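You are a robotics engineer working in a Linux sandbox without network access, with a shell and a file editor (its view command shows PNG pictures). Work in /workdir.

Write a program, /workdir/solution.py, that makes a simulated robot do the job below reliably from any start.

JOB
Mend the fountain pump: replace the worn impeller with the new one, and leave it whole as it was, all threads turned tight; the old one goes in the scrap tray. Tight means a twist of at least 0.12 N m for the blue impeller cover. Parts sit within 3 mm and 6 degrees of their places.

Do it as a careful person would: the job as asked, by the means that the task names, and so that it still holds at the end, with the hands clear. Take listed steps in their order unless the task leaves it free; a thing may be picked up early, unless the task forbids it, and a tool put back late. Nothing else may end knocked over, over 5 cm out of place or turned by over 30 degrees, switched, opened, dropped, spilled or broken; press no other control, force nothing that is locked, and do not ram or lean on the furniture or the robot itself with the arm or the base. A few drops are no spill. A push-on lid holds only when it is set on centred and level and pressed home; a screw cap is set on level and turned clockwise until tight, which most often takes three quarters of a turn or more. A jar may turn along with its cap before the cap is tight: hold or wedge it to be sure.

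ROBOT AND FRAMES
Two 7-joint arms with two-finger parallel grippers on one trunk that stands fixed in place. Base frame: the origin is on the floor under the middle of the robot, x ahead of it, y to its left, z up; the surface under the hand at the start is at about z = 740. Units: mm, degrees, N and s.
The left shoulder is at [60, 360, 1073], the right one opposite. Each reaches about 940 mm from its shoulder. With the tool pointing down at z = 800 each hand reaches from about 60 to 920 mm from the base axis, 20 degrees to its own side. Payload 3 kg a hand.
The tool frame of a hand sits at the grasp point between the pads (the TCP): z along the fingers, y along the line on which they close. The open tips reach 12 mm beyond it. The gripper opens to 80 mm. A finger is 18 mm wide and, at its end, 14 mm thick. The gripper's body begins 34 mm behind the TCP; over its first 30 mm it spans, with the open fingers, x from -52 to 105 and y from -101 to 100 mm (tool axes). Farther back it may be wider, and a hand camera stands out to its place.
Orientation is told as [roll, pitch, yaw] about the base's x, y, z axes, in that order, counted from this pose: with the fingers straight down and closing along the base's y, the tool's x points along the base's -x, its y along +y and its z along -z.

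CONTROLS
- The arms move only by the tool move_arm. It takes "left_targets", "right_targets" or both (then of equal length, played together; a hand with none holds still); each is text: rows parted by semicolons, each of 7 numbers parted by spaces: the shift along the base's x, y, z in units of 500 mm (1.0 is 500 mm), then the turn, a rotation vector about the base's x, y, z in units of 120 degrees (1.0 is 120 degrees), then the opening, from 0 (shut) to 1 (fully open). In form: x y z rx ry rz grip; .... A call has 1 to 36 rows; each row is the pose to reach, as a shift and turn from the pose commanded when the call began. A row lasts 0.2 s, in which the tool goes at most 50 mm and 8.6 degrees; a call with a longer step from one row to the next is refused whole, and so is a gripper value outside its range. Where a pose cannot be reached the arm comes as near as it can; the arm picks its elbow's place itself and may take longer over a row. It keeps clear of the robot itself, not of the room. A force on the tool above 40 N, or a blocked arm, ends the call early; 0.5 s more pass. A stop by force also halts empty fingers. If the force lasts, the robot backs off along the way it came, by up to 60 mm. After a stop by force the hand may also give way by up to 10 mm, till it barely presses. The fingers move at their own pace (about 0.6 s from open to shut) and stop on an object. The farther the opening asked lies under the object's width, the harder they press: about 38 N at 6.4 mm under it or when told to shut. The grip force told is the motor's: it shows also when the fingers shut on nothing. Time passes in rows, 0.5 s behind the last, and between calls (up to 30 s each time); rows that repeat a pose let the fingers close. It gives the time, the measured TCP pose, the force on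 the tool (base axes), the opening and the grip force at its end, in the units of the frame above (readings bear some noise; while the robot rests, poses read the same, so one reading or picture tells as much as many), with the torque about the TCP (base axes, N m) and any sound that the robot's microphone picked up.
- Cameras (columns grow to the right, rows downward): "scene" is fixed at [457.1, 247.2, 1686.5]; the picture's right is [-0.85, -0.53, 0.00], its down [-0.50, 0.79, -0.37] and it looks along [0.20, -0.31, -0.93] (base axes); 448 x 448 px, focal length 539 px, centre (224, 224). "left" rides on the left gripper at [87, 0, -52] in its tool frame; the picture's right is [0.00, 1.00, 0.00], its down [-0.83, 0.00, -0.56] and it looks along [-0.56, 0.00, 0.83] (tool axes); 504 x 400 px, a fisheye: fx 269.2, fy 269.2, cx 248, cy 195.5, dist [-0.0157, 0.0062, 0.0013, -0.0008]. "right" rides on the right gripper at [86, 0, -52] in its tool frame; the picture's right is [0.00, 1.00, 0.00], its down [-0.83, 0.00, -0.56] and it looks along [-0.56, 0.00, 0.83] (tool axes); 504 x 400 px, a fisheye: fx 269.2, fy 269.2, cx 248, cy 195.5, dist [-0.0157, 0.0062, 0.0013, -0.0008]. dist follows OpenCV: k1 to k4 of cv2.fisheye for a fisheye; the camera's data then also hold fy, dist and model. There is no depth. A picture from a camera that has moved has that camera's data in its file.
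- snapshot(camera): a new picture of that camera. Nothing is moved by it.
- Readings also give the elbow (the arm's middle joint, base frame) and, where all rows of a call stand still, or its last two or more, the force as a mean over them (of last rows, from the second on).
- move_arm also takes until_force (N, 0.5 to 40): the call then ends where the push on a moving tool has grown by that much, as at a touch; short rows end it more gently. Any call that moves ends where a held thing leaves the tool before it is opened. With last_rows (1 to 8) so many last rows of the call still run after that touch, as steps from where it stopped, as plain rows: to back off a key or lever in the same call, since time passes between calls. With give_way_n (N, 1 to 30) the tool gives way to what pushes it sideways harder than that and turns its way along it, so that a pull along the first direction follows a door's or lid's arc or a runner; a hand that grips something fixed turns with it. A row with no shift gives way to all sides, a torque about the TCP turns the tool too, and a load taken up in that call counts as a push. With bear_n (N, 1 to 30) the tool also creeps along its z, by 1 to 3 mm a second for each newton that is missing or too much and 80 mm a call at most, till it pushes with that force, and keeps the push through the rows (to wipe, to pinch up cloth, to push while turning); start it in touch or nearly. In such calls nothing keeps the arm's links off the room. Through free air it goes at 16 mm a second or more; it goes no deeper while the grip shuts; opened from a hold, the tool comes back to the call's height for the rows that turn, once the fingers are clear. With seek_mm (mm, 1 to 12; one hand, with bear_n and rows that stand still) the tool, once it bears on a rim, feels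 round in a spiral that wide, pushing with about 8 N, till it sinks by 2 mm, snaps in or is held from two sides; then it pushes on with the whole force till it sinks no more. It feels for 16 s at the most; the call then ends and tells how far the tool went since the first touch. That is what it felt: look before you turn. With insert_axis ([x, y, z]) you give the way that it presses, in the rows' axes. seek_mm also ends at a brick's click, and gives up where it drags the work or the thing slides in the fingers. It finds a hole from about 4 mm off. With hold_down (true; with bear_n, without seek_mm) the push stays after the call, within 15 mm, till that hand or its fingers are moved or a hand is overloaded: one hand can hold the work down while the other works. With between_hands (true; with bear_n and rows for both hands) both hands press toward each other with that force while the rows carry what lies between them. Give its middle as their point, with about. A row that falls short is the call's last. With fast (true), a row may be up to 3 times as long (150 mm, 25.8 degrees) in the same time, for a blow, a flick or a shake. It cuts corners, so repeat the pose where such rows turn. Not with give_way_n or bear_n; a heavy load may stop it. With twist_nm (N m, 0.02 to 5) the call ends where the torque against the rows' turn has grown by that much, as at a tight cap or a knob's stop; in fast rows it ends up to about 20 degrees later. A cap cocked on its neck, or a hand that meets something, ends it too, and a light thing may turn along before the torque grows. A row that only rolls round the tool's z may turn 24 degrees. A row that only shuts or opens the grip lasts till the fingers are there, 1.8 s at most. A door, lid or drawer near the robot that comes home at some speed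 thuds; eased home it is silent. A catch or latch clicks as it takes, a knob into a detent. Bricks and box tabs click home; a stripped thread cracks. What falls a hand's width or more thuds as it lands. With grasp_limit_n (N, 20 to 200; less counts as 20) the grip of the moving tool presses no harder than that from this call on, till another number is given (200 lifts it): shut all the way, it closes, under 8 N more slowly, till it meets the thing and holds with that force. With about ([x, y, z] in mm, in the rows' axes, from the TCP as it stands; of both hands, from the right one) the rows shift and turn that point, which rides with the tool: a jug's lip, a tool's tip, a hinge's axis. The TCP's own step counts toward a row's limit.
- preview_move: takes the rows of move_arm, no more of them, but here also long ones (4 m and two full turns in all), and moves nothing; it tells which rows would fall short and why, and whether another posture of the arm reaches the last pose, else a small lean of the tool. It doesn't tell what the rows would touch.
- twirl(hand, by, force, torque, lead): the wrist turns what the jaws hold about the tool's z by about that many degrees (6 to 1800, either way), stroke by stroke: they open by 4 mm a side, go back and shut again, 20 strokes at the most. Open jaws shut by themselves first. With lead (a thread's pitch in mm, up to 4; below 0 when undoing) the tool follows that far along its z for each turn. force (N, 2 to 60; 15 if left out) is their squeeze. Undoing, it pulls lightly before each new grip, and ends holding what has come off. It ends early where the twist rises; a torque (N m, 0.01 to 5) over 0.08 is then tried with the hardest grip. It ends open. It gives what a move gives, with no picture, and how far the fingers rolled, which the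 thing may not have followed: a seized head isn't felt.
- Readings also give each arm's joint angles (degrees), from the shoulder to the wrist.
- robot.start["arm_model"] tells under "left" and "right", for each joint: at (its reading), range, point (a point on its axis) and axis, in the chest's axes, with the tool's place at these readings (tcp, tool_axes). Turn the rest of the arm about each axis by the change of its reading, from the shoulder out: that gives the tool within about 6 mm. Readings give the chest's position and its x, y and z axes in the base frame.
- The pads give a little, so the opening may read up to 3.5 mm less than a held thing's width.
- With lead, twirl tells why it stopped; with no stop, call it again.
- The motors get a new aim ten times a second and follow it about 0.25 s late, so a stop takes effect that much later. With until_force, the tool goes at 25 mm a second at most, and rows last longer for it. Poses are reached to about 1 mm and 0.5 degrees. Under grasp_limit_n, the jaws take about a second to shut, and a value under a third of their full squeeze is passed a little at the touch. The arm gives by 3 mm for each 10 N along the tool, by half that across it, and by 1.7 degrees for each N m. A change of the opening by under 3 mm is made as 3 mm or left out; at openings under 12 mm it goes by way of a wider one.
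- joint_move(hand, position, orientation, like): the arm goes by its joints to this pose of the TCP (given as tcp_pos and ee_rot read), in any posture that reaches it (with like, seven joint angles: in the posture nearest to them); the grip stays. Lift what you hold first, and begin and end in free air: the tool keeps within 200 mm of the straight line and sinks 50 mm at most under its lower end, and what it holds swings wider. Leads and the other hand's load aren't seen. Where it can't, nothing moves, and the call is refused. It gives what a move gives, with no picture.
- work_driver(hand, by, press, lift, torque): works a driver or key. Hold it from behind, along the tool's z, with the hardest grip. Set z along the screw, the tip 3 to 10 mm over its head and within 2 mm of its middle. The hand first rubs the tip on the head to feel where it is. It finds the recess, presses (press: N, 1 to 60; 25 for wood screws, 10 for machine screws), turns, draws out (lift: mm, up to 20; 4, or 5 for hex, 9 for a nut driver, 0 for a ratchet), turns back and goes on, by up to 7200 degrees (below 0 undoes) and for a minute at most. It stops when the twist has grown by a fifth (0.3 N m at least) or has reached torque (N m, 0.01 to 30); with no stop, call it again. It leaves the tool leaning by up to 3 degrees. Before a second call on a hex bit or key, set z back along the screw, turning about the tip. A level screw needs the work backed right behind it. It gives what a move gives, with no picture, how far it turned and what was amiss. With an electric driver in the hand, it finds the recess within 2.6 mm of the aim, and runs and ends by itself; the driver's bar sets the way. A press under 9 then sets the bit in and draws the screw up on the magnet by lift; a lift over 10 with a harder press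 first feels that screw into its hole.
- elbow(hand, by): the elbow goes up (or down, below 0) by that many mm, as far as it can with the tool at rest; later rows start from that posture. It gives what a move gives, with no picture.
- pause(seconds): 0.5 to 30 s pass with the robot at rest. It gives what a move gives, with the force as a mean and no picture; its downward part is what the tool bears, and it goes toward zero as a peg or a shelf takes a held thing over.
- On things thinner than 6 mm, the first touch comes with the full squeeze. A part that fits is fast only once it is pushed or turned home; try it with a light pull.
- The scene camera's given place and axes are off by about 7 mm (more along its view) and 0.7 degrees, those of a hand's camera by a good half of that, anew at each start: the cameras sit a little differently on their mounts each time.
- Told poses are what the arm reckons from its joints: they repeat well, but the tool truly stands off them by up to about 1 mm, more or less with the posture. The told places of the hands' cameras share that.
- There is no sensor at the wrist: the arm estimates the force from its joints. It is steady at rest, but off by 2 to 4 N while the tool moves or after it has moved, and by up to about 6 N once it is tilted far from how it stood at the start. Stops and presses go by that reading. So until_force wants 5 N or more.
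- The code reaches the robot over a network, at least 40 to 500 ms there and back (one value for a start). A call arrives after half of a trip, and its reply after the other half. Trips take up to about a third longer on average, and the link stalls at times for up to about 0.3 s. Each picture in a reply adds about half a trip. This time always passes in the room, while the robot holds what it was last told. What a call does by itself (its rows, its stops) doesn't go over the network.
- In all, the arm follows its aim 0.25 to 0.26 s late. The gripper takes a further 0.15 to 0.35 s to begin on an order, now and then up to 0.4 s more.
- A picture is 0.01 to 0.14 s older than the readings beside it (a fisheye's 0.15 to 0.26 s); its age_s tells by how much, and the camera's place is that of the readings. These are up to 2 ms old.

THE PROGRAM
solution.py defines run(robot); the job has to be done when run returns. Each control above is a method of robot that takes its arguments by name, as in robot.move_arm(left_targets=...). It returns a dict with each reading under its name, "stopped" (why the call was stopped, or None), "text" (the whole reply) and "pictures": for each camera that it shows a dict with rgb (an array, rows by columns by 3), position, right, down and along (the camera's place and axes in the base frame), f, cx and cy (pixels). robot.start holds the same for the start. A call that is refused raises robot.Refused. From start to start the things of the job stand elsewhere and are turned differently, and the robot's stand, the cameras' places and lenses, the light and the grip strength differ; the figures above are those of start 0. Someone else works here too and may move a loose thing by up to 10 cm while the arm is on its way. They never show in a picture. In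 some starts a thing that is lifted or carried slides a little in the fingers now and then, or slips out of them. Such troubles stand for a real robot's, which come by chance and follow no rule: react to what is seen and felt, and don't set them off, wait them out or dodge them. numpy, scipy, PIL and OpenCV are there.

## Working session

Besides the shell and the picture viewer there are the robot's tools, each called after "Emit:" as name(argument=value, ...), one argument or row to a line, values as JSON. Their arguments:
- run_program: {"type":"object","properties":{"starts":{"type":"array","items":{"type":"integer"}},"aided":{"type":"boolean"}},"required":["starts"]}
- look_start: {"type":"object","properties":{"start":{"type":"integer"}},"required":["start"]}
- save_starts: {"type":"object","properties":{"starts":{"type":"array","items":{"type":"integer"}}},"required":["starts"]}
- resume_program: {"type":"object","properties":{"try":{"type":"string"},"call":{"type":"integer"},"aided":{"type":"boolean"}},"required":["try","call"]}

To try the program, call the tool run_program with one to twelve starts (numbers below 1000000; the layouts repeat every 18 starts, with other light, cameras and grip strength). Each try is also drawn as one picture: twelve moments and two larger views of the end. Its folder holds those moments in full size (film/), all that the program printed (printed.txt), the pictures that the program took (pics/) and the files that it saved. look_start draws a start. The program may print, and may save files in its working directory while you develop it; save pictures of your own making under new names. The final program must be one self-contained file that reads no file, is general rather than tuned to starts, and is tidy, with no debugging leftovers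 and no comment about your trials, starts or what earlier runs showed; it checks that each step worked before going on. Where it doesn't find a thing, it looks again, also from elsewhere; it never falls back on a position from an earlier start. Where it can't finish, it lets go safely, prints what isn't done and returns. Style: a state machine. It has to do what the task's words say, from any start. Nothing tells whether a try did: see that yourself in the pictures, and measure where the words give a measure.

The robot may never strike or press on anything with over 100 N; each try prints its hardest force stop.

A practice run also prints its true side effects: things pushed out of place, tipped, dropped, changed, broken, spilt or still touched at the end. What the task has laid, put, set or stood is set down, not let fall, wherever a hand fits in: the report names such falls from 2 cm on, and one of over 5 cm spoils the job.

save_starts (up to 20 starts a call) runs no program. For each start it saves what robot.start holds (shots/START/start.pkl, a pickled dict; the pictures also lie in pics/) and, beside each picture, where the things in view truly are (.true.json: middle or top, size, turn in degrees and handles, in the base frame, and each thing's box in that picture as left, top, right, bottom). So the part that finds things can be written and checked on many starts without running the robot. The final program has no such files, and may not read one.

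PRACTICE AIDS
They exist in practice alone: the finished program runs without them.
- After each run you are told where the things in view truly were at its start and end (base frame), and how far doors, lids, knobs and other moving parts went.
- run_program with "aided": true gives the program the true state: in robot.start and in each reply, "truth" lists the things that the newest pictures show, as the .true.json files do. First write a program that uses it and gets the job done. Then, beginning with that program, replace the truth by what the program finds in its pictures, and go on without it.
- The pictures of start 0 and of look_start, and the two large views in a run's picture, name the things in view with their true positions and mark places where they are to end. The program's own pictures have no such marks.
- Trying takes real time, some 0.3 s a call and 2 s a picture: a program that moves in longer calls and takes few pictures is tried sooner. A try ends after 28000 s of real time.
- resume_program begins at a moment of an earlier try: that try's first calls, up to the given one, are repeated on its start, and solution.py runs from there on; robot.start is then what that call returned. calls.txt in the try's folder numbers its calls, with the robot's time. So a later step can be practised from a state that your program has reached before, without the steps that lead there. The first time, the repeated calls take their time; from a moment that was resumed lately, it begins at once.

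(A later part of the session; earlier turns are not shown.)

```bash
cd /workdir && ls && ls runs | tail -12 && wc -l src/*.py && cat tools/lg.sh tools/build.sh && mkdir -p bak && cp -r src bak/src_026
```

```text
__pycache__
bak
pics
runs
shots
solution.py
src
start0
tools
view
025_start12
025_start13
025_start2
025_start4
026_start18
026_start19
026_start20
026_start21
026_start22
026_start23
026_start24
026_start25
  232 src/1_shapes.py
  216 src/2_vision.py
  171 src/3_arm.py
  208 src/4_bench.py
  298 src/5_hands.py
  463 src/6_job.py
  120 src/debug.py
 1708 total
#!/bin/bash
# lg.sh RUN from to : log without moves between call numbers
awk -v a=${2:-0} -v b=${3:-99999} -v m=${4:-0} '/^   \.[0-9]/{k=substr($1,2)+0; if(k) n=k; if(!m) next} n>=a && n<=b {print (/^   \./?"":n) $0}' /workdir/runs/$1/log.txt | cut -c1-170
#!/bin/sh
cd /workdir; cat src/[1-9]_*.py > solution.py; [ "$1" = final ] || cat src/debug.py >> solution.py; python3 -m py_compile solution.py && wc -l solution.py
```

```bash
cd /workdir && cat src/1_shapes.py src/3_arm.py
```

```text
"""Mend the fountain pump: swap the worn impeller for the new one.

The pump is carried to a clear place on the bench. There the right hand holds its body while the
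left hand takes off cage, cover and worn impeller, and fits the new impeller, cover and cage.
The pump then goes back to where it stood, and the worn impeller into the scrap tray.
Things are found by fitting their outlines to the pictures of the hand cameras.

Lengths are in mm, angles in degrees, forces in N and torques in N m.
"""
from collections import Counter
from contextlib import suppress
from functools import lru_cache
from itertools import product
from operator import itemgetter
from typing import NamedTuple

import cv2
import numpy as np
from scipy.ndimage import map_coordinates
from scipy.spatial import ConvexHull
from scipy.spatial.transform import Rotation

BENCH = 740.0
UP = np.array([0.0, 0.0, 1.0])


# ---------------------------------------------------------------- geometry

def turned(yaw, tilt=0.0):
    """Axes tilted about their y, then turned about the vertical."""
    cy, sy = np.cos(np.radians(yaw)), np.sin(np.radians(yaw))
    ct, st = np.cos(np.radians(tilt)), np.sin(np.radians(tilt))
    return np.array([[cy * ct, -sy, cy * st], [sy * ct, cy, sy * st], [-st, 0.0, ct]])


def heading(vector):
    return np.degrees(np.arctan2(vector[1], vector[0]))


def wrapped(angle):
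    return (angle + 180) % 360 - 180


def apart(a, b):
    """Distance between two places, seen from above."""
    return np.hypot(a[0] - b[0], a[1] - b[1])


def along_ring(corners, spacing):
    """Points along a closed polygon."""
    sides = zip(corners, np.roll(corners, -1, axis=0))
    return np.vstack([np.linspace(a, b, int(np.linalg.norm(b - a) / spacing) + 1, endpoint=False)
                      for a, b in sides])


def cylinder(radius, low, high, x=0.0):
    angles = np.radians(np.arange(0, 360, 15))
    ring = np.c_[x + radius * np.cos(angles), radius * np.sin(angles)]
    return np.vstack([np.c_[ring, np.full(len(ring), z)] for z in (low, high)])


def box(xs, ys, zs, bevel=0.0):
    corners = np.array(list(product(xs, ys, zs)), float)
    if not bevel:
        return corners
    inward = np.sign(corners.mean(axis=0) - corners) * bevel
    return np.vstack([corners + inward * mask for mask in 1 - np.eye(3)])


class Shape:
    """A solid made of convex pieces, each given by its corners. Faint pieces show no sure edge in a picture."""

    def __init__(self, *pieces, faint=()):
        self.pieces = [np.array(piece, float) for piece in (*pieces, *faint)]
        self.clear_pieces = self.pieces[:len(pieces)]
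        hulls = [ConvexHull(piece) for piece in self.pieces]
        self.planes = [np.unique(hull.equations.round(4), axis=0) for hull in hulls]
        edges = np.vstack([along_ring(hull.points[face], 8) for hull in hulls for face in hull.simplices])
        self.points = edges[np.unique((edges / 7).round(), axis=0, return_index=True)[1]]
        self.corners = np.vstack(self.pieces)
        self.middle = (self.corners.min(axis=0) + self.corners.max(axis=0)) / 2
        self.radius = np.linalg.norm(self.corners - self.middle, axis=1).max()

    def distance(self, points):
        """How near these points come to the solid; below zero where they are inside."""
        points = points[np.linalg.norm(points - self.middle, axis=1) < self.radius + 40]
        if not len(points):
            return 40.0
        return min((points @ planes[:, :3].T + planes[:, 3]).max(axis=1).min() for planes in self.planes)


class Body(NamedTuple):
    """A shape at a place."""
    shape: Shape
    origin: np.ndarray
    axes: np.ndarray

    @property
    def middle(self):
        return self.to_world(self.shape.middle)

    @property
    def lowest(self):
        return self.to_world(self.shape.corners)[:, 2].min()

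    @property
    def tilt(self):
        return np.degrees(np.arccos(np.clip(self.axes[2, 2], -1, 1)))

    @property
    def leans(self):
        return 8 < self.tilt < 172

    @property
    def yaw(self):
        """Which way it leans, or else how it is turned about the vertical."""
        return heading(self.axes[:, 2]) if self.leans else wrapped(heading(self.axes[:, 1]) - 90)

    def to_world(self, points):
        return points @ self.axes.T + self.origin

    def to_local(self, points):
        return (points - self.origin) @ self.axes

    def reversed(self):
        """The same body with top and foot changed over."""
        return Body(self.shape, self.to_world(2 * self.shape.middle), self.axes @ turned(0, 180))

    def seen_from(self, hand):
        """This body in the tool frame of a hand."""
        return Body(self.shape, (self.origin - hand.point) @ hand.axes, hand.axes.T @ self.axes)

    def carried_by(self, hand):
        """This body, given in the tool frame of a hand, in the room."""
        return Body(self.shape, hand.point + hand.axes @ self.origin, hand.axes @ self.axes)

    def is_over(self, other, margin):
        """Whether, seen from above, its middle lies within the other's bounds grown by a margin."""
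        half = other.shape.corners.max(axis=0) - other.shape.middle
        return (abs(other.to_local(self.middle) - other.shape.middle) < half + margin)[:2].all()

    def gap(self, other):
        """Free space between two bodies, told up to 40 mm."""
        if np.linalg.norm(self.middle - other.middle) > self.shape.radius + other.shape.radius + 40:
            return 40.0
        return min(40.0, self.shape.distance(self.to_local(other.to_world(other.shape.points))),
                   other.shape.distance(other.to_local(self.to_world(self.shape.points))))


def resting(shape, x, y, yaw, tilt=0.0):
    """A shape that rests on the bench."""
    axes = turned(yaw, tilt)
    return Body(shape, np.array([x, y, BENCH - (shape.corners @ axes[2]).min()]), axes)


# ---------------------------------------------------------------- the things and the hand

MAGNET = cylinder(9.5, 0, 34)
ROTOR = cylinder(15, 34, 36.5), cylinder(12.5, 36.5, 44), cylinder(6.3, 44, 66)
TRAY = Shape(box((-64, 64), (-49, 49), (0, 4)),
             *(box((side * 63, side * 69), (-51, 51), (0, 34)) for side in (-1, 1)),
             *(box((-66, 66), (side * 48, side * 54), (0, 34)) for side in (-1, 1)))
SHEET = [np.vstack([box((x, x + 4), (y, y + 140), (z,)) for x, z in ((0, 0), (135, 265))]) for y in (-210, -70, 70)]
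LEAFLET = Shape(*SHEET, faint=[np.vstack([piece, piece[:4] + (190, 0, 0)]) for piece in SHEET])


class Part(NamedTuple):
    shape: Shape
    colour: str
    width: float = 0.0      # between the fingers
    grip: float = 0.0       # height of the grasp point over its foot
    seat: float = 0.0       # height of its foot over the bench when it is home in the pump
    rests: tuple = (0,)     # the tilts at which it can rest on the bench

    @property
    def is_cup(self):
        return 180 in self.rests

    def settled(self, body):
        """How a body of this part comes to rest on the bench."""
        tilt = min(self.rests, key=lambda rest: abs(rest - body.tilt))
        return resting(self.shape, *body.origin[:2], body.yaw, tilt)


PARTS = {
    'cage': Part(Shape(cylinder(29, 0, 42)), 'grey', 58, 28, 58, (0, 90, 180)),
    'cover': Part(Shape(cylinder(24, 0, 24)), 'blue', 47, 16.5, 58, (0, 90, 180)),
    'worn impeller': Part(Shape(MAGNET, *ROTOR), 'ochre', 12.5, 60, 26, (0, 81)),
    'new impeller': Part(Shape(MAGNET, *ROTOR), 'grey or dark', 12.5, 60, 26, (0, 81)),
    'tray': Part(TRAY, 'red'),
    'leaflet': Part(LEAFLET, 'grey'),
}


@lru_cache(maxsize=None)
def pump_part(topmost):
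    """The pump with this part outermost. It stands on its impeller's axis, the nozzle toward +x."""
    pieces = [box((-33.5, 67.5), (-29, 29), (0, 57.5), bevel=4.4), box((67, 78), (-5, 5), (14, 24)),
              cylinder(19, 58, 72), cylinder(8, 58, 87, x=53)]
    if topmost is None:
        return Part(Shape(*pieces), 'grey or dark')
    part = PARTS[topmost]
    pieces += [piece + part.seat * UP for piece in part.shape.pieces]
    if topmost == 'cover':
        pieces.append(cylinder(6.3, 82, 92))
    return Part(Shape(*pieces), 'grey or dark', part.width, part.seat + part.grip)


def finger_pieces(opening):
    """Both fingers in the tool frame: tip, slanted link and root."""
    tip = box((-9, 9), (0, 14.4), (-6, 8.8))
    link = np.vstack([box((-9, 9), (7.5, 15.5), (-6,)), box((-11, 11), (17, 25.5), (-22.7,))])
    root = box((-11, 11), (11, 25.5), (-42, -22.7))
    return [(piece + (0, opening / 2, 0)) * (1, side, 1) for piece in (tip, link, root) for side in (-1, 1)]


@lru_cache(maxsize=None)
def finger_shape(opening):
    return Shape(*finger_pieces(opening))


@lru_cache(maxsize=None)
def hand_shape(opening):
    """All that must stay clear of the room: fingers, housing, camera and wrist."""
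    tips = [box((-9, 9), (side * opening / 2, side * (opening / 2 + 14)), (0, 12)) for side in (-1, 1)]
    return Shape(*finger_pieces(opening), *tips, box((-32, 32), (-101, 101), (-105, -34)),
                 box((-52, 0), (-40, 40), (-105, -45)), box((0, 105), (-35, 35), (-105, -34)),
                 cylinder(55, -260, -105))


def hand_at(pose, opening):
    return Body(hand_shape(round(opening)), pose.point, pose.axes)


# ---------------------------------------------------------------- the arms

TRAVEL = BENCH + 160    # height at which an empty hand clears all but the leaflet


class Setback(Exception):
    """A step did not work."""


class Pose(NamedTuple):
    """A hand's grasp point and bearing. The jaws always close level; a tilt above 0 lifts the camera."""
    point: np.ndarray
    yaw: float
    tilt: float = 0.0

    @property
    def axes(self):
        return turned(self.yaw, 180 + self.tilt)

    def raised(self, height):
        return self._replace(point=self.point + height * UP)

    def at_height(self, z):
        return self.raised(z - self.point[2])

    def at_least(self, z):
        return self.at_height(max(z, self.point[2]))

    def steps_to(self, goal, length, angle):
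        turn = np.hypot(goal.yaw - self.yaw, goal.tilt - self.tilt)
        count = int(max(np.linalg.norm(goal.point - self.point) / length, turn / angle)) + 1
        return [Pose(*(a + (b - a) * step / count for a, b in zip(self, goal))) for step in range(1, count + 1)]


class Arm:
    """One arm with its hand and camera."""

    def __init__(self, robot, side):
        self.robot, self.side = robot, side
        self.sign = 1 if side == 'left' else -1
        self.shoulder = np.array([60.0, 360.0 * self.sign, 1073.0])
        self.rest = Pose(np.array([420.0, 380.0 * self.sign, 1000.0]), 0.0)
        self.mount_error = np.zeros(3)
        self.opening = 80.0
        self.held = None        # the name of what the hand carries
        self.load = None        # its body, in the tool frame
        self.gripped_width = 0.0
        self.sounds = ''
        self.read(robot.start)
        self.pose = Pose(self.point, 0.0)
        self.adopt_measured_pose()

    def read(self, reply):
        self.point = np.array(reply[f'{self.side}_tcp_pos'])
        turn = Rotation.from_euler('xyz', reply[f'{self.side}_ee_rot'], degrees=True)
        self.axes = turn.as_matrix() @ turned(0, 180)
        self.width = reply[f'{self.side}_grip_width']
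        self.force = np.array(reply.get(f'{self.side}_mean force', reply[f'{self.side}_contact_force']))
        self.twist = reply[f'{self.side}_torque'][2]
        self.sounds += ''.join(line for line in reply['text'].splitlines() if line.startswith('heard'))
        return reply

    def heard(self, sound):
        """Whether this sound came since the last time that this was asked."""
        sounds, self.sounds = self.sounds, ''
        return sound in sounds

    def adopt_measured_pose(self):
        yaw = self.pose.yaw + wrapped(heading(self.axes[:, 1]) - 90 - self.pose.yaw)
        ahead = self.axes[:, 2] @ turned(yaw)
        self.pose = Pose(self.point, yaw, np.degrees(np.arctan2(-ahead[0], -ahead[2])))
        self.aimed_axes = self.axes

    def is_at(self, pose, tolerance):
        turn = Rotation.from_matrix(self.axes.T @ pose.axes).magnitude()
        return np.linalg.norm(self.point - pose.point) < tolerance and np.degrees(turn) < tolerance * 0.7

    def targets(self, poses):
        rows = [[*(pose.point - self.pose.point) / 500,
                 *Rotation.from_matrix(pose.axes @ self.aimed_axes.T).as_rotvec(degrees=True) / 120,
                 self.opening / 80] for pose in poses]
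        return {f'{self.side}_targets': '; '.join(' '.join(f'{value:.6f}' for value in row) for row in rows)}

    def move(self, goal=None, step=45, turn=8, still=0, **options):
        """Go straight to a pose, in rows of this length and angle. Tells why the arm stopped, if it did."""
        goal = goal or self.pose
        poses = self.pose.steps_to(goal, step, turn) + [goal] * still
        while poses:
            count = next((i for i, pose in enumerate(poses) if abs(pose.yaw - self.pose.yaw) > 150), 36)
            batch, poses = poses[:min(count, 36)], poses[min(count, 36):]
            stopped = self.read(self.robot.move_arm(**self.targets(batch), **options))['stopped']
            self.pose, self.aimed_axes = batch[-1], batch[-1].axes
            if stopped or 'bear_n' in options or not self.is_at(self.pose, 4):
                self.adopt_measured_pose()
            if self.held and self.width < self.gripped_width - 4:
                name, self.held, self.load = self.held, None, None
                raise Setback(f'the {name} slipped out of the fingers')
            if stopped:
                return stopped
        return None

    def go(self, goal, **options):
        """Move through free air, gently where that is down among the things, and make sure that the hand arrives."""
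        if goal.point[2] < min(self.pose.point[2] - 8, TRAVEL - 5):
            options = {'step': 10, 'until_force': 12}
        for _ in range(3):
            force = self.force
            if self.move(goal, **options) or np.linalg.norm(self.force - force) > 15:
                break
            if self.is_at(goal, 4):
                return
        raise Setback(f'the {self.side} hand did not get to its pose')

    def follow(self, poses, **options):
        for pose in poses:
            if not self.is_at(pose, 1.3) or abs(pose.yaw - self.pose.yaw) > 5:
                self.go(pose, **options)

    def feel_to(self, goal, force=6, step=2):
        """Move gently till the pose is reached (True) or the hand truly bears on something (False)."""
        for _ in range(8):
            before = self.point
            if not self.move(goal, step=step, until_force=force):
                return True
            if np.linalg.norm(self.point - before) < 0.8:
                break
        return False

    def open(self, opening):
        self.held = self.load = None
        self.opening = min(opening, 80)
        self.move(still=1)

    def shut(self, width):
        """Close the fingers. Tells whether they found something of this width."""
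        self.opening = 0
        self.move(still=2)
        self.gripped_width = self.width
        return abs(self.width - width) < 3.5

    def take_load(self, name, body):
        self.held, self.load = name, body.seen_from(self)

    def load_at(self, pose=None):
        return self.load.carried_by(pose or self)

    def hand(self):
        return hand_at(self, self.width)

    def look(self):
        """A picture, taken once the arm has been at rest for longer than a picture is old."""
        self.read(self.robot.pause(seconds=0.5))
        picture = self.robot.snapshot(camera=self.side)['pictures'][self.side]
        return View(picture, Body(finger_shape(round(self.width)), self.point, self.axes), self.mount_error)

    def within_reach(self, pose):
        """A quick guess from the arm's length and the range of its wrist."""
        wrist = pose.point - 207 * pose.axes[:, 2] - self.shoulder
        along = wrist @ pose.axes[:, 2]
        across = np.sqrt(wrist @ wrist - along ** 2) - 88
        return 230 < np.hypot(along, across) < 708 and -195 < self.sign * (pose.yaw - heading(wrist)) < 105

    def can_follow(self, *poses):
        """Whether the robot itself finds this way to be in reach."""
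        rows = [row for a, b in zip((self.pose, *poses), poses) for row in a.steps_to(b, 400, 60)]
        try:
            return 'fall short' not in self.robot.preview_move(**self.targets(rows))['text']
        except self.robot.Refused:
            return False
```

```bash
cd /workdir && cat src/4_bench.py src/5_hands.py
```

```text
# ---------------------------------------------------------------- what is on the bench

GOOD = 0.45             # least quality of a match that is believed
HOLLOW = 0.7            # the open end of cage or cover is darker inside than this share of its rim
THINGS = 'leaflet', 'pump', 'tray', 'cover', 'cage', 'worn impeller', 'new impeller'
CAGE_TOP = Shape(cylinder(29, 38, 42), faint=[cylinder(29, 0, 39)])
STEM = Shape(cylinder(6.3, 52, 66), faint=[cylinder(15, 34, 46), cylinder(6.3, 44, 54)])
SEATED_MARKS = {        # what shows of each part when it is outermost on the pump; None is the empty well
    'cage': (CAGE_TOP, 'pale'),
    'cover': (PARTS['cover'].shape, 'blue'),
    'worn impeller': (STEM, 'ochre'),
    'new impeller': (STEM, 'pale'),
    None: (Shape(cylinder(16.7, 71.9, 72)), 'black'),
}
ALOFT_MARKS = {         # what shows of each part when it lies on the pump or leans on something
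    'cage': (CAGE_TOP, 'pale'),
    'cover': (PARTS['cover'].shape, 'blue'),
    'worn impeller': (PARTS['worn impeller'].shape, 'ochre'),
    'new impeller': (Shape(*ROTOR, faint=[MAGNET]), 'pale'),
}


def seat_of(name):
    return (PARTS[name].seat if name else 0) * UP


class Bench:
    """Where things are, how they are found, and what room they leave."""

    def __init__(self, arms):
        self.arms = arms
        self.things = {}                                    # the bodies that stand or lie about, by name
        self.stack = ['worn impeller', 'cover', 'cage']     # the parts on the pump, innermost first
        self.fast = {'cover', 'cage'}                       # those that are turned tight or snapped on
        self.lost_at = None                                 # where something last went astray

    @property
    def top(self):
        return self.stack[-1] if self.stack else None

    def part(self, name):
        return pump_part(self.top) if name == 'pump' else PARTS[name]

    def restack(self, stack):
        self.stack = stack
        self.fast &= set(stack)
        self.things['pump'] = self.things['pump']._replace(shape=self.part('pump').shape)

    def forget(self, name):
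        if name in self.things:
            self.lost_at = self.things.pop(name).middle

    def missing(self):
        known = [*self.things, *self.stack, *(arm.held for arm in self.arms)]
        return [name for name in THINGS if name not in known]

    def loose_parts(self):
        return [name for name in self.things if name in ALOFT_MARKS]

    def is_aloft(self, name):
        """Whether a thing lies on another or leans on it."""
        body = self.things[name]
        return body.lowest > BENCH + 9 or abs(body.tilt - self.part(name).settled(body).tilt) > 10

    def is_in_tray(self, name):
        return name in self.things and 'tray' in self.things and self.things[name].is_over(self.things['tray'], -9)

    # Finding things

    def sights(self, views, name, colour=None):
        """The views, with all else covered that may show this colour."""
        colour = colour or self.part(name).colour
        others = {other: body for other, body in self.things.items() if other != name}
        if colour == 'pale':
            others.pop('pump', None)
        if colour in ('grey', 'grey or dark', 'pale'):
            alike, hands = list(others.values()), [arm.hand() for arm in self.arms]
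        else:
            alike, hands = [body for other, body in others.items() if other == 'leaflet'], []
        return [Sight(view, colour, [view.fingers, *alike, *(h for h in hands if apart(h.origin, view.eye) > 110)])
                for view in views]

    def track(self, views, name):
        """Fit a thing where it is believed to rest."""
        body = self.part(name).settled(self.things[name])
        return fit(self.sights(views, name), lambda values: resting(body.shape, *values, body.tilt),
                   (*body.origin[:2], body.yaw), (20, 20, 20))

    def detect(self, views, name, scope):
        """The best fit of a thing on the bench, in any way that it can rest, within scope of where it was."""
        part, sights = self.part(name), self.sights(views, name)
        large = name == 'leaflet'
        scales = (60, 30, 15, 5, 2) if large else (10, 5, 2, 1)
        spots = [spot for sight in sights for spot in sight.patches(part.shape, anywhere=large)]
        matches = []
        for spot, tilt in product(filter(scope, spots), part.rests[:2]):
            for yaw in range(0, 360, 60) if tilt or name in ('pump', 'tray') else (0,):
                start = spot - turned(yaw, tilt) @ part.shape.middle * (not large)
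                match = fit(sights, lambda values: resting(part.shape, *values, tilt),
                            (*start[:2], yaw), (100, 100, 200), scales)
                if name == 'pump' or 'pump' not in self.things or match.body.gap(self.things['pump']) > -7:
                    matches.append(match._replace(agreement=match.agreement - 0.05 * (tilt > 0)))
        return best(matches)

    def detect_aloft(self, views, name, scope):
        """The best fit of a part at any height and in any attitude, wherever two views agree on a patch."""
        shape, colour = ALOFT_MARKS[name]
        sights, centre = self.sights(views, name, colour), np.vstack(shape.clear_pieces).mean(axis=0)

        def place(values):
            axes = turned(*values[3:])
            return Body(shape, values[:3] - axes @ centre, axes)

        crossings = [crossing(views, spots) for spots in product(*(sight.patches(shape) for sight in sights))]
        seeds = [point for point, miss in crossings if miss < 14 and 0 < point[2] - BENCH < 135]
        match = best(fit(sights, place, (*seed, yaw, tilt), (30, 30, 30, 100, 60))
                     for seed, yaw, tilt in product(filter(scope, seeds), range(0, 360, 90), (20, 75)))
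        if match.body:
            body = match.body._replace(shape=PARTS[name].shape)
            return match._replace(body=body, agreement=match.agreement - 0.12)
        return match

    def update(self, views, name):
        """Find a thing in these views, or forget where it is."""
        match = self.track(views, name) if name in self.things else best([])
        searches = [self.detect]

        def scope(spot):
            """A thing that is still seen may only have toppled; one that isn't may have been moved."""
            radius = 50 if match.agreement > GOOD - 0.05 else 140
            return name not in self.things or apart(spot, self.things[name].middle) < radius

        if name in ALOFT_MARKS and len(views) == 2 and self.lost_at is not None:
            searches.append(self.detect_aloft)
        for search in searches:
            if match.quality < GOOD + 0.15:
                found = search(views, name, scope)
                if found.quality > max(GOOD, match.quality + 0.1 * (name in self.things)):
                    match = found
        if match.agreement < GOOD - 0.1:
            self.forget(name)
            return False
        self.things[name] = self.right_way_round(views, match.body) if self.part(name).is_cup else match.body
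        return True

    @staticmethod
    def right_way_round(views, body):
        """Cage and cover have the same outline either way up: the open end, dark inside, is the foot."""
        for view, top in product(views[::-1], (True, False)):
            shading = Sight(view, 'grey', [view.fingers]).shading(body, 2 * body.shape.middle[2] * top)
            if shading is not None:
                return body.reversed() if (shading < HOLLOW) == top else body
        return body

    def is_seated(self, name, body):
        """Whether this body of a part is about where it belongs on the pump."""
        off = body.origin - self.things['pump'].origin - seat_of(name)
        return apart(off, (0, 0)) < 10 and abs(off[2]) < 9 and body.tilt < 12

    def seen_on_pump(self, views, name):
        """Where the pump's foot would be if this part were home on top of it; None if it isn't there."""
        shape, colour = SEATED_MARKS[name]
        match = fit(self.sights(views, 'pump', colour), lambda foot: Body(shape, foot + seat_of(name), np.eye(3)),
                    self.things['pump'].origin, (8, 8, 4))
        return match.values if match.quality > 0.58 and self.is_seated(name, match.body) else None

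    def take_stock(self, views, names):
        """Look for these things afresh. A part may have fallen back into its place on the pump."""
        for name in names:
            if name not in SEATED_MARKS or 'pump' not in self.things or self.lost_at is None:
                self.update(views, name)
            elif ((name not in self.things and self.seen_on_pump(views, name) is not None)
                  or (self.update(views, name) and self.is_seated(name, self.things[name]))):
                self.things.pop(name, None)
                self.restack(self.stack + [name])

    # Room to move

    def room(self, arm, pose, opening=None, ignoring=(), load=None):
        """The least gap that a hand and its load leave at a pose; below zero they collide."""
        hand = hand_at(pose, opening or arm.width)
        if hand.lowest < BENCH + 2:
            return -1.0
        movers = [hand] + ([load] if load else [arm.load_at(pose)] if arm.load else [])
        others = [body for name, body in self.things.items() if name not in ignoring]
        others += [other.hand() for other in self.arms if other is not arm and other.side not in ignoring]
        return min((mover.gap(other) for mover in movers for other in others), default=40.0)

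    def route(self, arm, start, goal):
        """Poses that lead from start to goal with room to spare, or None."""
        margin = max(1.0, min(14.0, self.room(arm, start) - 2, self.room(arm, goal) - 2))

        def clear(a, b):
            steps = a.steps_to(b, 14, 7)
            return all(self.room(arm, pose) > margin for pose in steps[::4] + steps)

        if clear(start, goal):
            return [goal]
        height = max(start.point[2], goal.point[2])
        spots = sorted((np.array([x, y, height]) for x in range(360, 820, 45) for y in range(-400, 460, 45)),
                       key=lambda spot: apart(start.point, spot) + apart(spot, goal.point))
        for spot, share in product(spots[:110], (0.5, 0.0, 1.0)):
            via = Pose(spot, *(a + (b - a) * share for a, b in zip(start[1:], goal[1:])))
            if arm.within_reach(via) and self.room(arm, via) > margin and clear(start, via) and clear(via, goal):
                return [via, goal]
        return None


# ---------------------------------------------------------------- handling

LOOK = 65               # how far over a grasp the hand stops to look
CARRY = 14              # how high a thing is carried over the bench
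CLEARANCE = {'cage': 108, 'cover': 108, 'worn impeller': 91, 'new impeller': 91}    # and over the pump


class Grasp(NamedTuple):
    name: str
    arm: Arm
    pose: Pose


def spots_near(wish, radius, spacing=25):
    """Places on the bench, the nearest first."""
    offsets = np.arange(-(radius // spacing), radius // spacing + 1) * spacing
    spots = [np.array([wish[0] + dx, wish[1] + dy, BENCH]) for dx, dy in product(offsets, offsets)]
    return sorted((spot for spot in spots if spot[0] > 385 and abs(spot[1]) < 450 and apart(spot, wish) <= radius),
                  key=lambda spot: apart(spot, wish))


def gripped(body, pose):
    """A thing as the closing jaws leave it: one that lies aslant to them is turned to lie along them."""
    turn = turned((pose.yaw - body.yaw + 90) % 180 - 90 if body.leans else 0)
    return Body(body.shape, pose.point + turn @ (body.origin - pose.point), turn @ body.axes)


def upright_tilt(load):
    """The tilt of a hand at which its load stands upright."""
    return wrapped(180 - np.degrees(np.arctan2(load.axes[0, 2], load.axes[2, 2])))


def placing(load, spot, yaw, tilt=None):
    """The pose of a hand that rests its load on this point; upright, unless the hand's tilt is given."""
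    pose = Pose(np.zeros(3), yaw, upright_tilt(load) if tilt is None else tilt)
    body = load.carried_by(pose)
    return pose._replace(point=spot - (*body.origin[:2], body.lowest))


def placing_tilts(part, load):
    """The tilts at which a hand can set its load down, each with a cost that grows the less upright it ends."""
    for rest in sorted({*part.rests, *(-tilt for tilt in part.rests)} - {-180}, key=abs):
        exact = wrapped(upright_tilt(load) + rest)
        for short in (0, 5, 10) if part.is_cup else (0,):
            tilt = exact - short * np.sign(exact)
            if -45 < tilt < 83 and hand_at(placing(load, BENCH * UP, 0, tilt), 80).lowest > BENCH + 3:
                yield tilt, 3 * abs(rest) + 5 * short + abs(tilt)
                break


class Hands:
    """Looking for things, picking them up, carrying them and setting them down."""

    def __init__(self, robot):
        self.arms = self.left, self.right = Arm(robot, 'left'), Arm(robot, 'right')
        self.bench = Bench(self.arms)
        self.things = self.bench.things
        self.pump_is_held = False

    # Moving empty hands

    def travel(self, arm, goal):
        """Take an empty hand up, over and down to a pose in free air."""
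        self.make_way_for(arm)
        start = arm.pose.at_least(TRAVEL)
        route = self.bench.route(arm, start, goal.at_least(TRAVEL))
        if not route:
            raise Setback(f'there is no free way for the {arm.side} hand')
        arm.follow([start, *route, goal])

    def idle_hands(self):
        """The hands that will make way."""
        return ['left'] if self.pump_is_held else ['left', 'right']

    def make_way_for(self, arm):
        if arm is self.right:
            self.release_pump()
            self.withdraw(self.left)
        elif not self.pump_is_held:
            self.withdraw(self.right)

    def withdraw(self, arm):
        if apart(arm.point, arm.rest.point) > 60 or arm.point[2] < TRAVEL:
            start = arm.pose.at_least(TRAVEL)
            arm.follow([start, *(self.bench.route(arm, start, arm.rest) or [arm.rest])])

    def release_pump(self):
        if self.pump_is_held:
            self.pump_is_held = False
            self.right.open(80)
            self.right.go(self.right.pose.raised(LOOK))

    # Looking

    def calibrate(self, arm):
        """Find how the camera sits on its mount, from the fingers seen against bare wood."""
        for y in (280, 360, 200):
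            arm.go(Pose(np.array([440.0, y * arm.sign, TRAVEL + 60]), 0.0, 35.0))
            view = arm.look()
            sight, fingers = Sight(view, 'grey or dark'), view.fingers
            match = best(fit([sight], lambda error: fingers._replace(origin=fingers.to_world(-error)), guess, 8)
                         for guess in product((-6, 6), (0,), (-6, 6)))
            if match.quality > GOOD:
                arm.mount_error = arm.mount_error + match.values
                return
        raise Setback(f'the {arm.side} camera does not show its fingers clearly')

    def outlooks(self):
        """Hands and poses to look from: first round the place where a thing was lost, then all over the bench."""
        if self.bench.lost_at is not None:
            centre = np.array([*self.bench.lost_at[:2], BENCH + 200])
            for yaw in (-50, -130, 50, 130):
                pose = Pose(centre - turned(yaw) @ (30, 0, 0), yaw, 5.0)
                yield from [(arm, pose) for arm in self.arms if arm.within_reach(pose)][:1]
        for x, y, yaw, tilt in ((560, 130, 0, -15), (700, 260, -25, 0), (450, 200, 0, 20),
                                (620, -20, -60, 0), (520, 60, -150, 0), (560, 300, 60, 0)):
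            for arm in self.arms:
                yield arm, Pose(np.array([x, y * arm.sign, BENCH + 290]), yaw * arm.sign, tilt)

    def look_at(self, arm, name):
        """Look at a thing from close by. Tells whether it rests as it was believed to."""
        before = self.things[name]
        if not self.bench.update([arm.look()], name):
            raise Setback(f'the {name} is no longer in its place')
        after = self.things[name]
        telling = 0 if name == 'pump' else 2
        return apart(after.middle, before.middle) < 15 and after.axes[:, telling] @ before.axes[:, telling] > 0.975

    def confirm(self, arm, name):
        if not self.look_at(arm, name):
            raise Setback(f'the {name} does not rest where or how it was believed to')

    # Picking up

    def opening_for(self, name):
        return min(80, self.bench.part(name).width + 34)

    def grasp_at(self, name, yaw, tilt):
        """The pose that grips a thing on its axis, the fingertips equally far down its side at any slant."""
        body, part = self.things[name], self.bench.part(name)
        if part.is_cup and body.tilt > 135:
            body = body.reversed()
        along = min(1.0, abs(turned(yaw, tilt)[:, 2] @ body.axes[:, 2]))
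        tips = 12 * along + 9 * np.sqrt(1 - along ** 2)
        return Pose(body.to_world((part.grip - 12 + tips) * UP), yaw, tilt)

    def bearings(self, name, straight):
        """The yaws and tilts at which the jaws can take a thing, each with a cost."""
        body = self.things[name]
        if body.tilt < 8:
            return product(range(-210, 211, 15), (0,) if straight else range(-30, 31, 10), (0,))
        tilts = () if straight else range(-25, 61, 5)
        if not body.leans:
            return product(range(-210, 211, 15), tilts, (0,))
        return [(body.yaw + half_turns + aslant, tilt, 2 * abs(aslant))
                for half_turns, aslant, tilt in product(range(-360, 361, 180), (0, -15, 15, -30, 30), tilts)]

    def grasp_options(self, name, arms, straight, destination):
        """The grasps in reach, also at the destination if there is one. Those that leave it upright cost least."""
        body, part = self.things[name], self.bench.part(name)
        for yaw, tilt, cost in self.bearings(name, straight):
            ends = [self.grasp_at(name, yaw, tilt)]
            load = gripped(body, ends[0]).seen_from(ends[0])
            if destination:
                ends.append(placing(load, destination.origin, yaw + wrapped(destination.yaw - body.yaw)))
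            reaching = [arm for arm in arms if all(arm.within_reach(end) for end in ends)]
            placing_costs = [placing_cost for _, placing_cost in placing_tilts(part, load)] if reaching else []
            for arm in reaching if placing_costs else ():
                awkward = abs(ends[-1].yaw + 60 * (arm is self.left)) / 15
                yield cost + abs(tilt) + min(placing_costs) + awkward + 25 * arms.index(arm), arm, ends, load

    def grasp_room(self, arm, name, ends, load, ignoring):
        """The least gap round a hand that comes down on a thing, and later lets go of it."""
        opening = self.opening_for(name)
        room = 2 * Body(hand_shape(round(opening)), np.zeros(3), np.eye(3)).gap(load)
        for height, end in product((0, 25, LOOK), ends):
            if room > 0:
                room = min(room, self.bench.room(arm, end.raised(height), opening, [name, *ignoring]))
        return room

    def choose_grasp(self, name, arms, straight=False, destination=None, ignoring=()):
        """The best way for one of these arms to grip a thing, or None."""
        ranked = []
        for cost, arm, ends, load in sorted(self.grasp_options(name, arms, straight, destination), key=itemgetter(0)):
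            if len(ranked) > 11 and cost > ranked[11][0]:
                break
            room = self.grasp_room(arm, name, ends, load, [*ignoring, *self.idle_hands()])
            if room > 2:
                ranked = sorted(ranked + [(cost + 3 * max(0, 16 - room), arm, ends)], key=itemgetter(0))
        for _, arm, ends in ranked:
            self.make_way_for(arm)
            if arm.can_follow(arm.pose.at_least(TRAVEL), ends[0].at_least(TRAVEL), *ends):
                return Grasp(name, arm, ends[0])
        return None

    def any_grasp(self, name, **options):
        """The best grasp of either hand; if need be, the right one lets go of the pump and makes way."""
        grasp = self.choose_grasp(name, self.arms, **options)
        if not grasp and self.pump_is_held:
            self.release_pump()
            grasp = self.choose_grasp(name, self.arms, **options)
        return grasp

    def pick(self, grasp):
        """Grip a loose thing, looking at it on the way down, and lift it."""
        name, arm, pose = grasp
        arm.opening = self.opening_for(name)
        self.travel(arm, pose.raised(LOOK))
        for height in (22, 0):
            if not self.bench.is_aloft(name):
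                self.confirm(arm, name)
            pose = self.grasp_at(name, pose.yaw, pose.tilt)
            arm.follow([pose.at_height(arm.pose.point[2])], step=5)
            if not arm.feel_to(pose.raised(height), force=8, step=4):
                self.bench.forget(name)
                raise Setback(f'the fingers met something on the way to the {name}')
        body = gripped(self.things[name], pose)
        self.bench.forget(name)
        if not arm.shut(self.bench.part(name).width):
            raise Setback(f'the fingers missed the {name}')
        centring = arm.axes[:, 1] * (arm.axes[:, 1] @ (arm.point - pose.point))
        arm.take_load(name, body._replace(origin=body.origin + centring))
        arm.go(arm.pose.raised(CARRY), step=8)

    # Carrying and setting down

    def confirm_load(self, arm):
        """Look whether the load still sits between the fingers as it was gripped."""
        load, view = arm.load_at(), arm.look()
        across = np.cross(load.middle - view.eye, arm.axes[:, 1])
        across /= np.linalg.norm(across)
        sights = self.bench.sights([view], arm.held)
        match = best(fit(sights, lambda shift: load._replace(origin=load.origin + across * shift), [guess], [5])
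                     for guess in (0, -7, 7))
        if abs(match.values[0]) > 3.5:
            raise Setback(f'the {arm.held} has slid in the fingers')

    def leave_pump(self, arm):
        """Take a part up off the pump and out past its end."""
        over = arm.pose.raised(max(0, BENCH + CLEARANCE[arm.held] - arm.load_at().lowest))
        arm.follow([over], step=12)
        beside = self.things['pump'].to_world(np.array([-90, 0, over.point[2] - BENCH]))
        arm.go(over._replace(point=beside), step=25)

    def carry(self, arm, goal):
        """Take the load low over the bench to its goal: round what is in the way, or else over it."""
        for lift in (CARRY, 50, 80, 115):
            ends = [pose.raised(BENCH + lift - arm.load_at(pose).lowest) for pose in (arm.pose, goal)]
            if abs(goal.tilt - arm.pose.tilt) > 12:
                ends = [pose.at_least(BENCH + 75) for pose in ends]
            route = self.bench.route(arm, *ends)
            if route and self.bench.room(arm, ends[0]) > min(1, self.bench.room(arm, arm.pose) - 1):
                wary = {'until_force': 10} if arm.held == 'pump' else {}
                arm.follow([ends[0], *route], step=25, turn=7, **wary)
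                return
        raise Setback(f'there is no free way for the {arm.held}')

    def set_down(self, arm, goal):
        """Lower the load till it bears, let go, lift the hand off it and see where it rests."""
        name, part = arm.held, self.bench.part(arm.held)
        if arm.point[2] > goal.point[2] + 30:
            arm.go(goal.raised(25))
        arm.feel_to(goal.raised(-5))
        self.things[name] = part.settled(arm.load_at())
        arm.open(part.width + 22)
        arm.go(arm.pose.raised(LOOK), step=20)
        self.look_at(arm, name)

    def free_place(self, arm, wish, yaw=None, clear_of=None):
        """A pose near the wished place that sets the load down as upright as may be, with room to grip it again."""
        part = self.bench.part(arm.held)
        yaws = sorted(range(-180, 181, 30), key=lambda other: abs(other - (arm.pose.yaw if yaw is None else yaw)))
        for (tilt, _), least in product(sorted(placing_tilts(part, arm.load), key=itemgetter(1)), (28, 8)):
            refusals = 0
            for spot, bearing in product(spots_near(wish, 200), yaws):
                goal = placing(arm.load, spot, bearing, tilt)
                load = arm.load_at(goal)
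                regrips = [Pose(goal.point + 12 * UP, bearing, slant) for slant in (-25, 50) if load.tilt > 45]
                if (all(arm.within_reach(pose) for pose in (goal, *regrips))
                        and not (clear_of and load.gap(clear_of) < 25)
                        and all(self.bench.room(arm, pose, 80, load=load) > least for pose in (goal, *regrips))):
                    if arm.can_follow(goal.raised(30), goal):
                        return goal
                    refusals += 1
                    if refusals > 30:
                        break
        raise Setback(f'there is no place to put the {arm.held}')

    def park(self, arm, wish, clear_of=None):
        if 'pump' in self.things and arm.load_at().is_over(self.things['pump'], 12):
            self.leave_pump(arm)
        goal = self.free_place(arm, wish, clear_of=clear_of)
        self.carry(arm, goal)
        self.set_down(arm, goal)
        if abs(goal.tilt) > 35:
            self.withdraw(arm)
```

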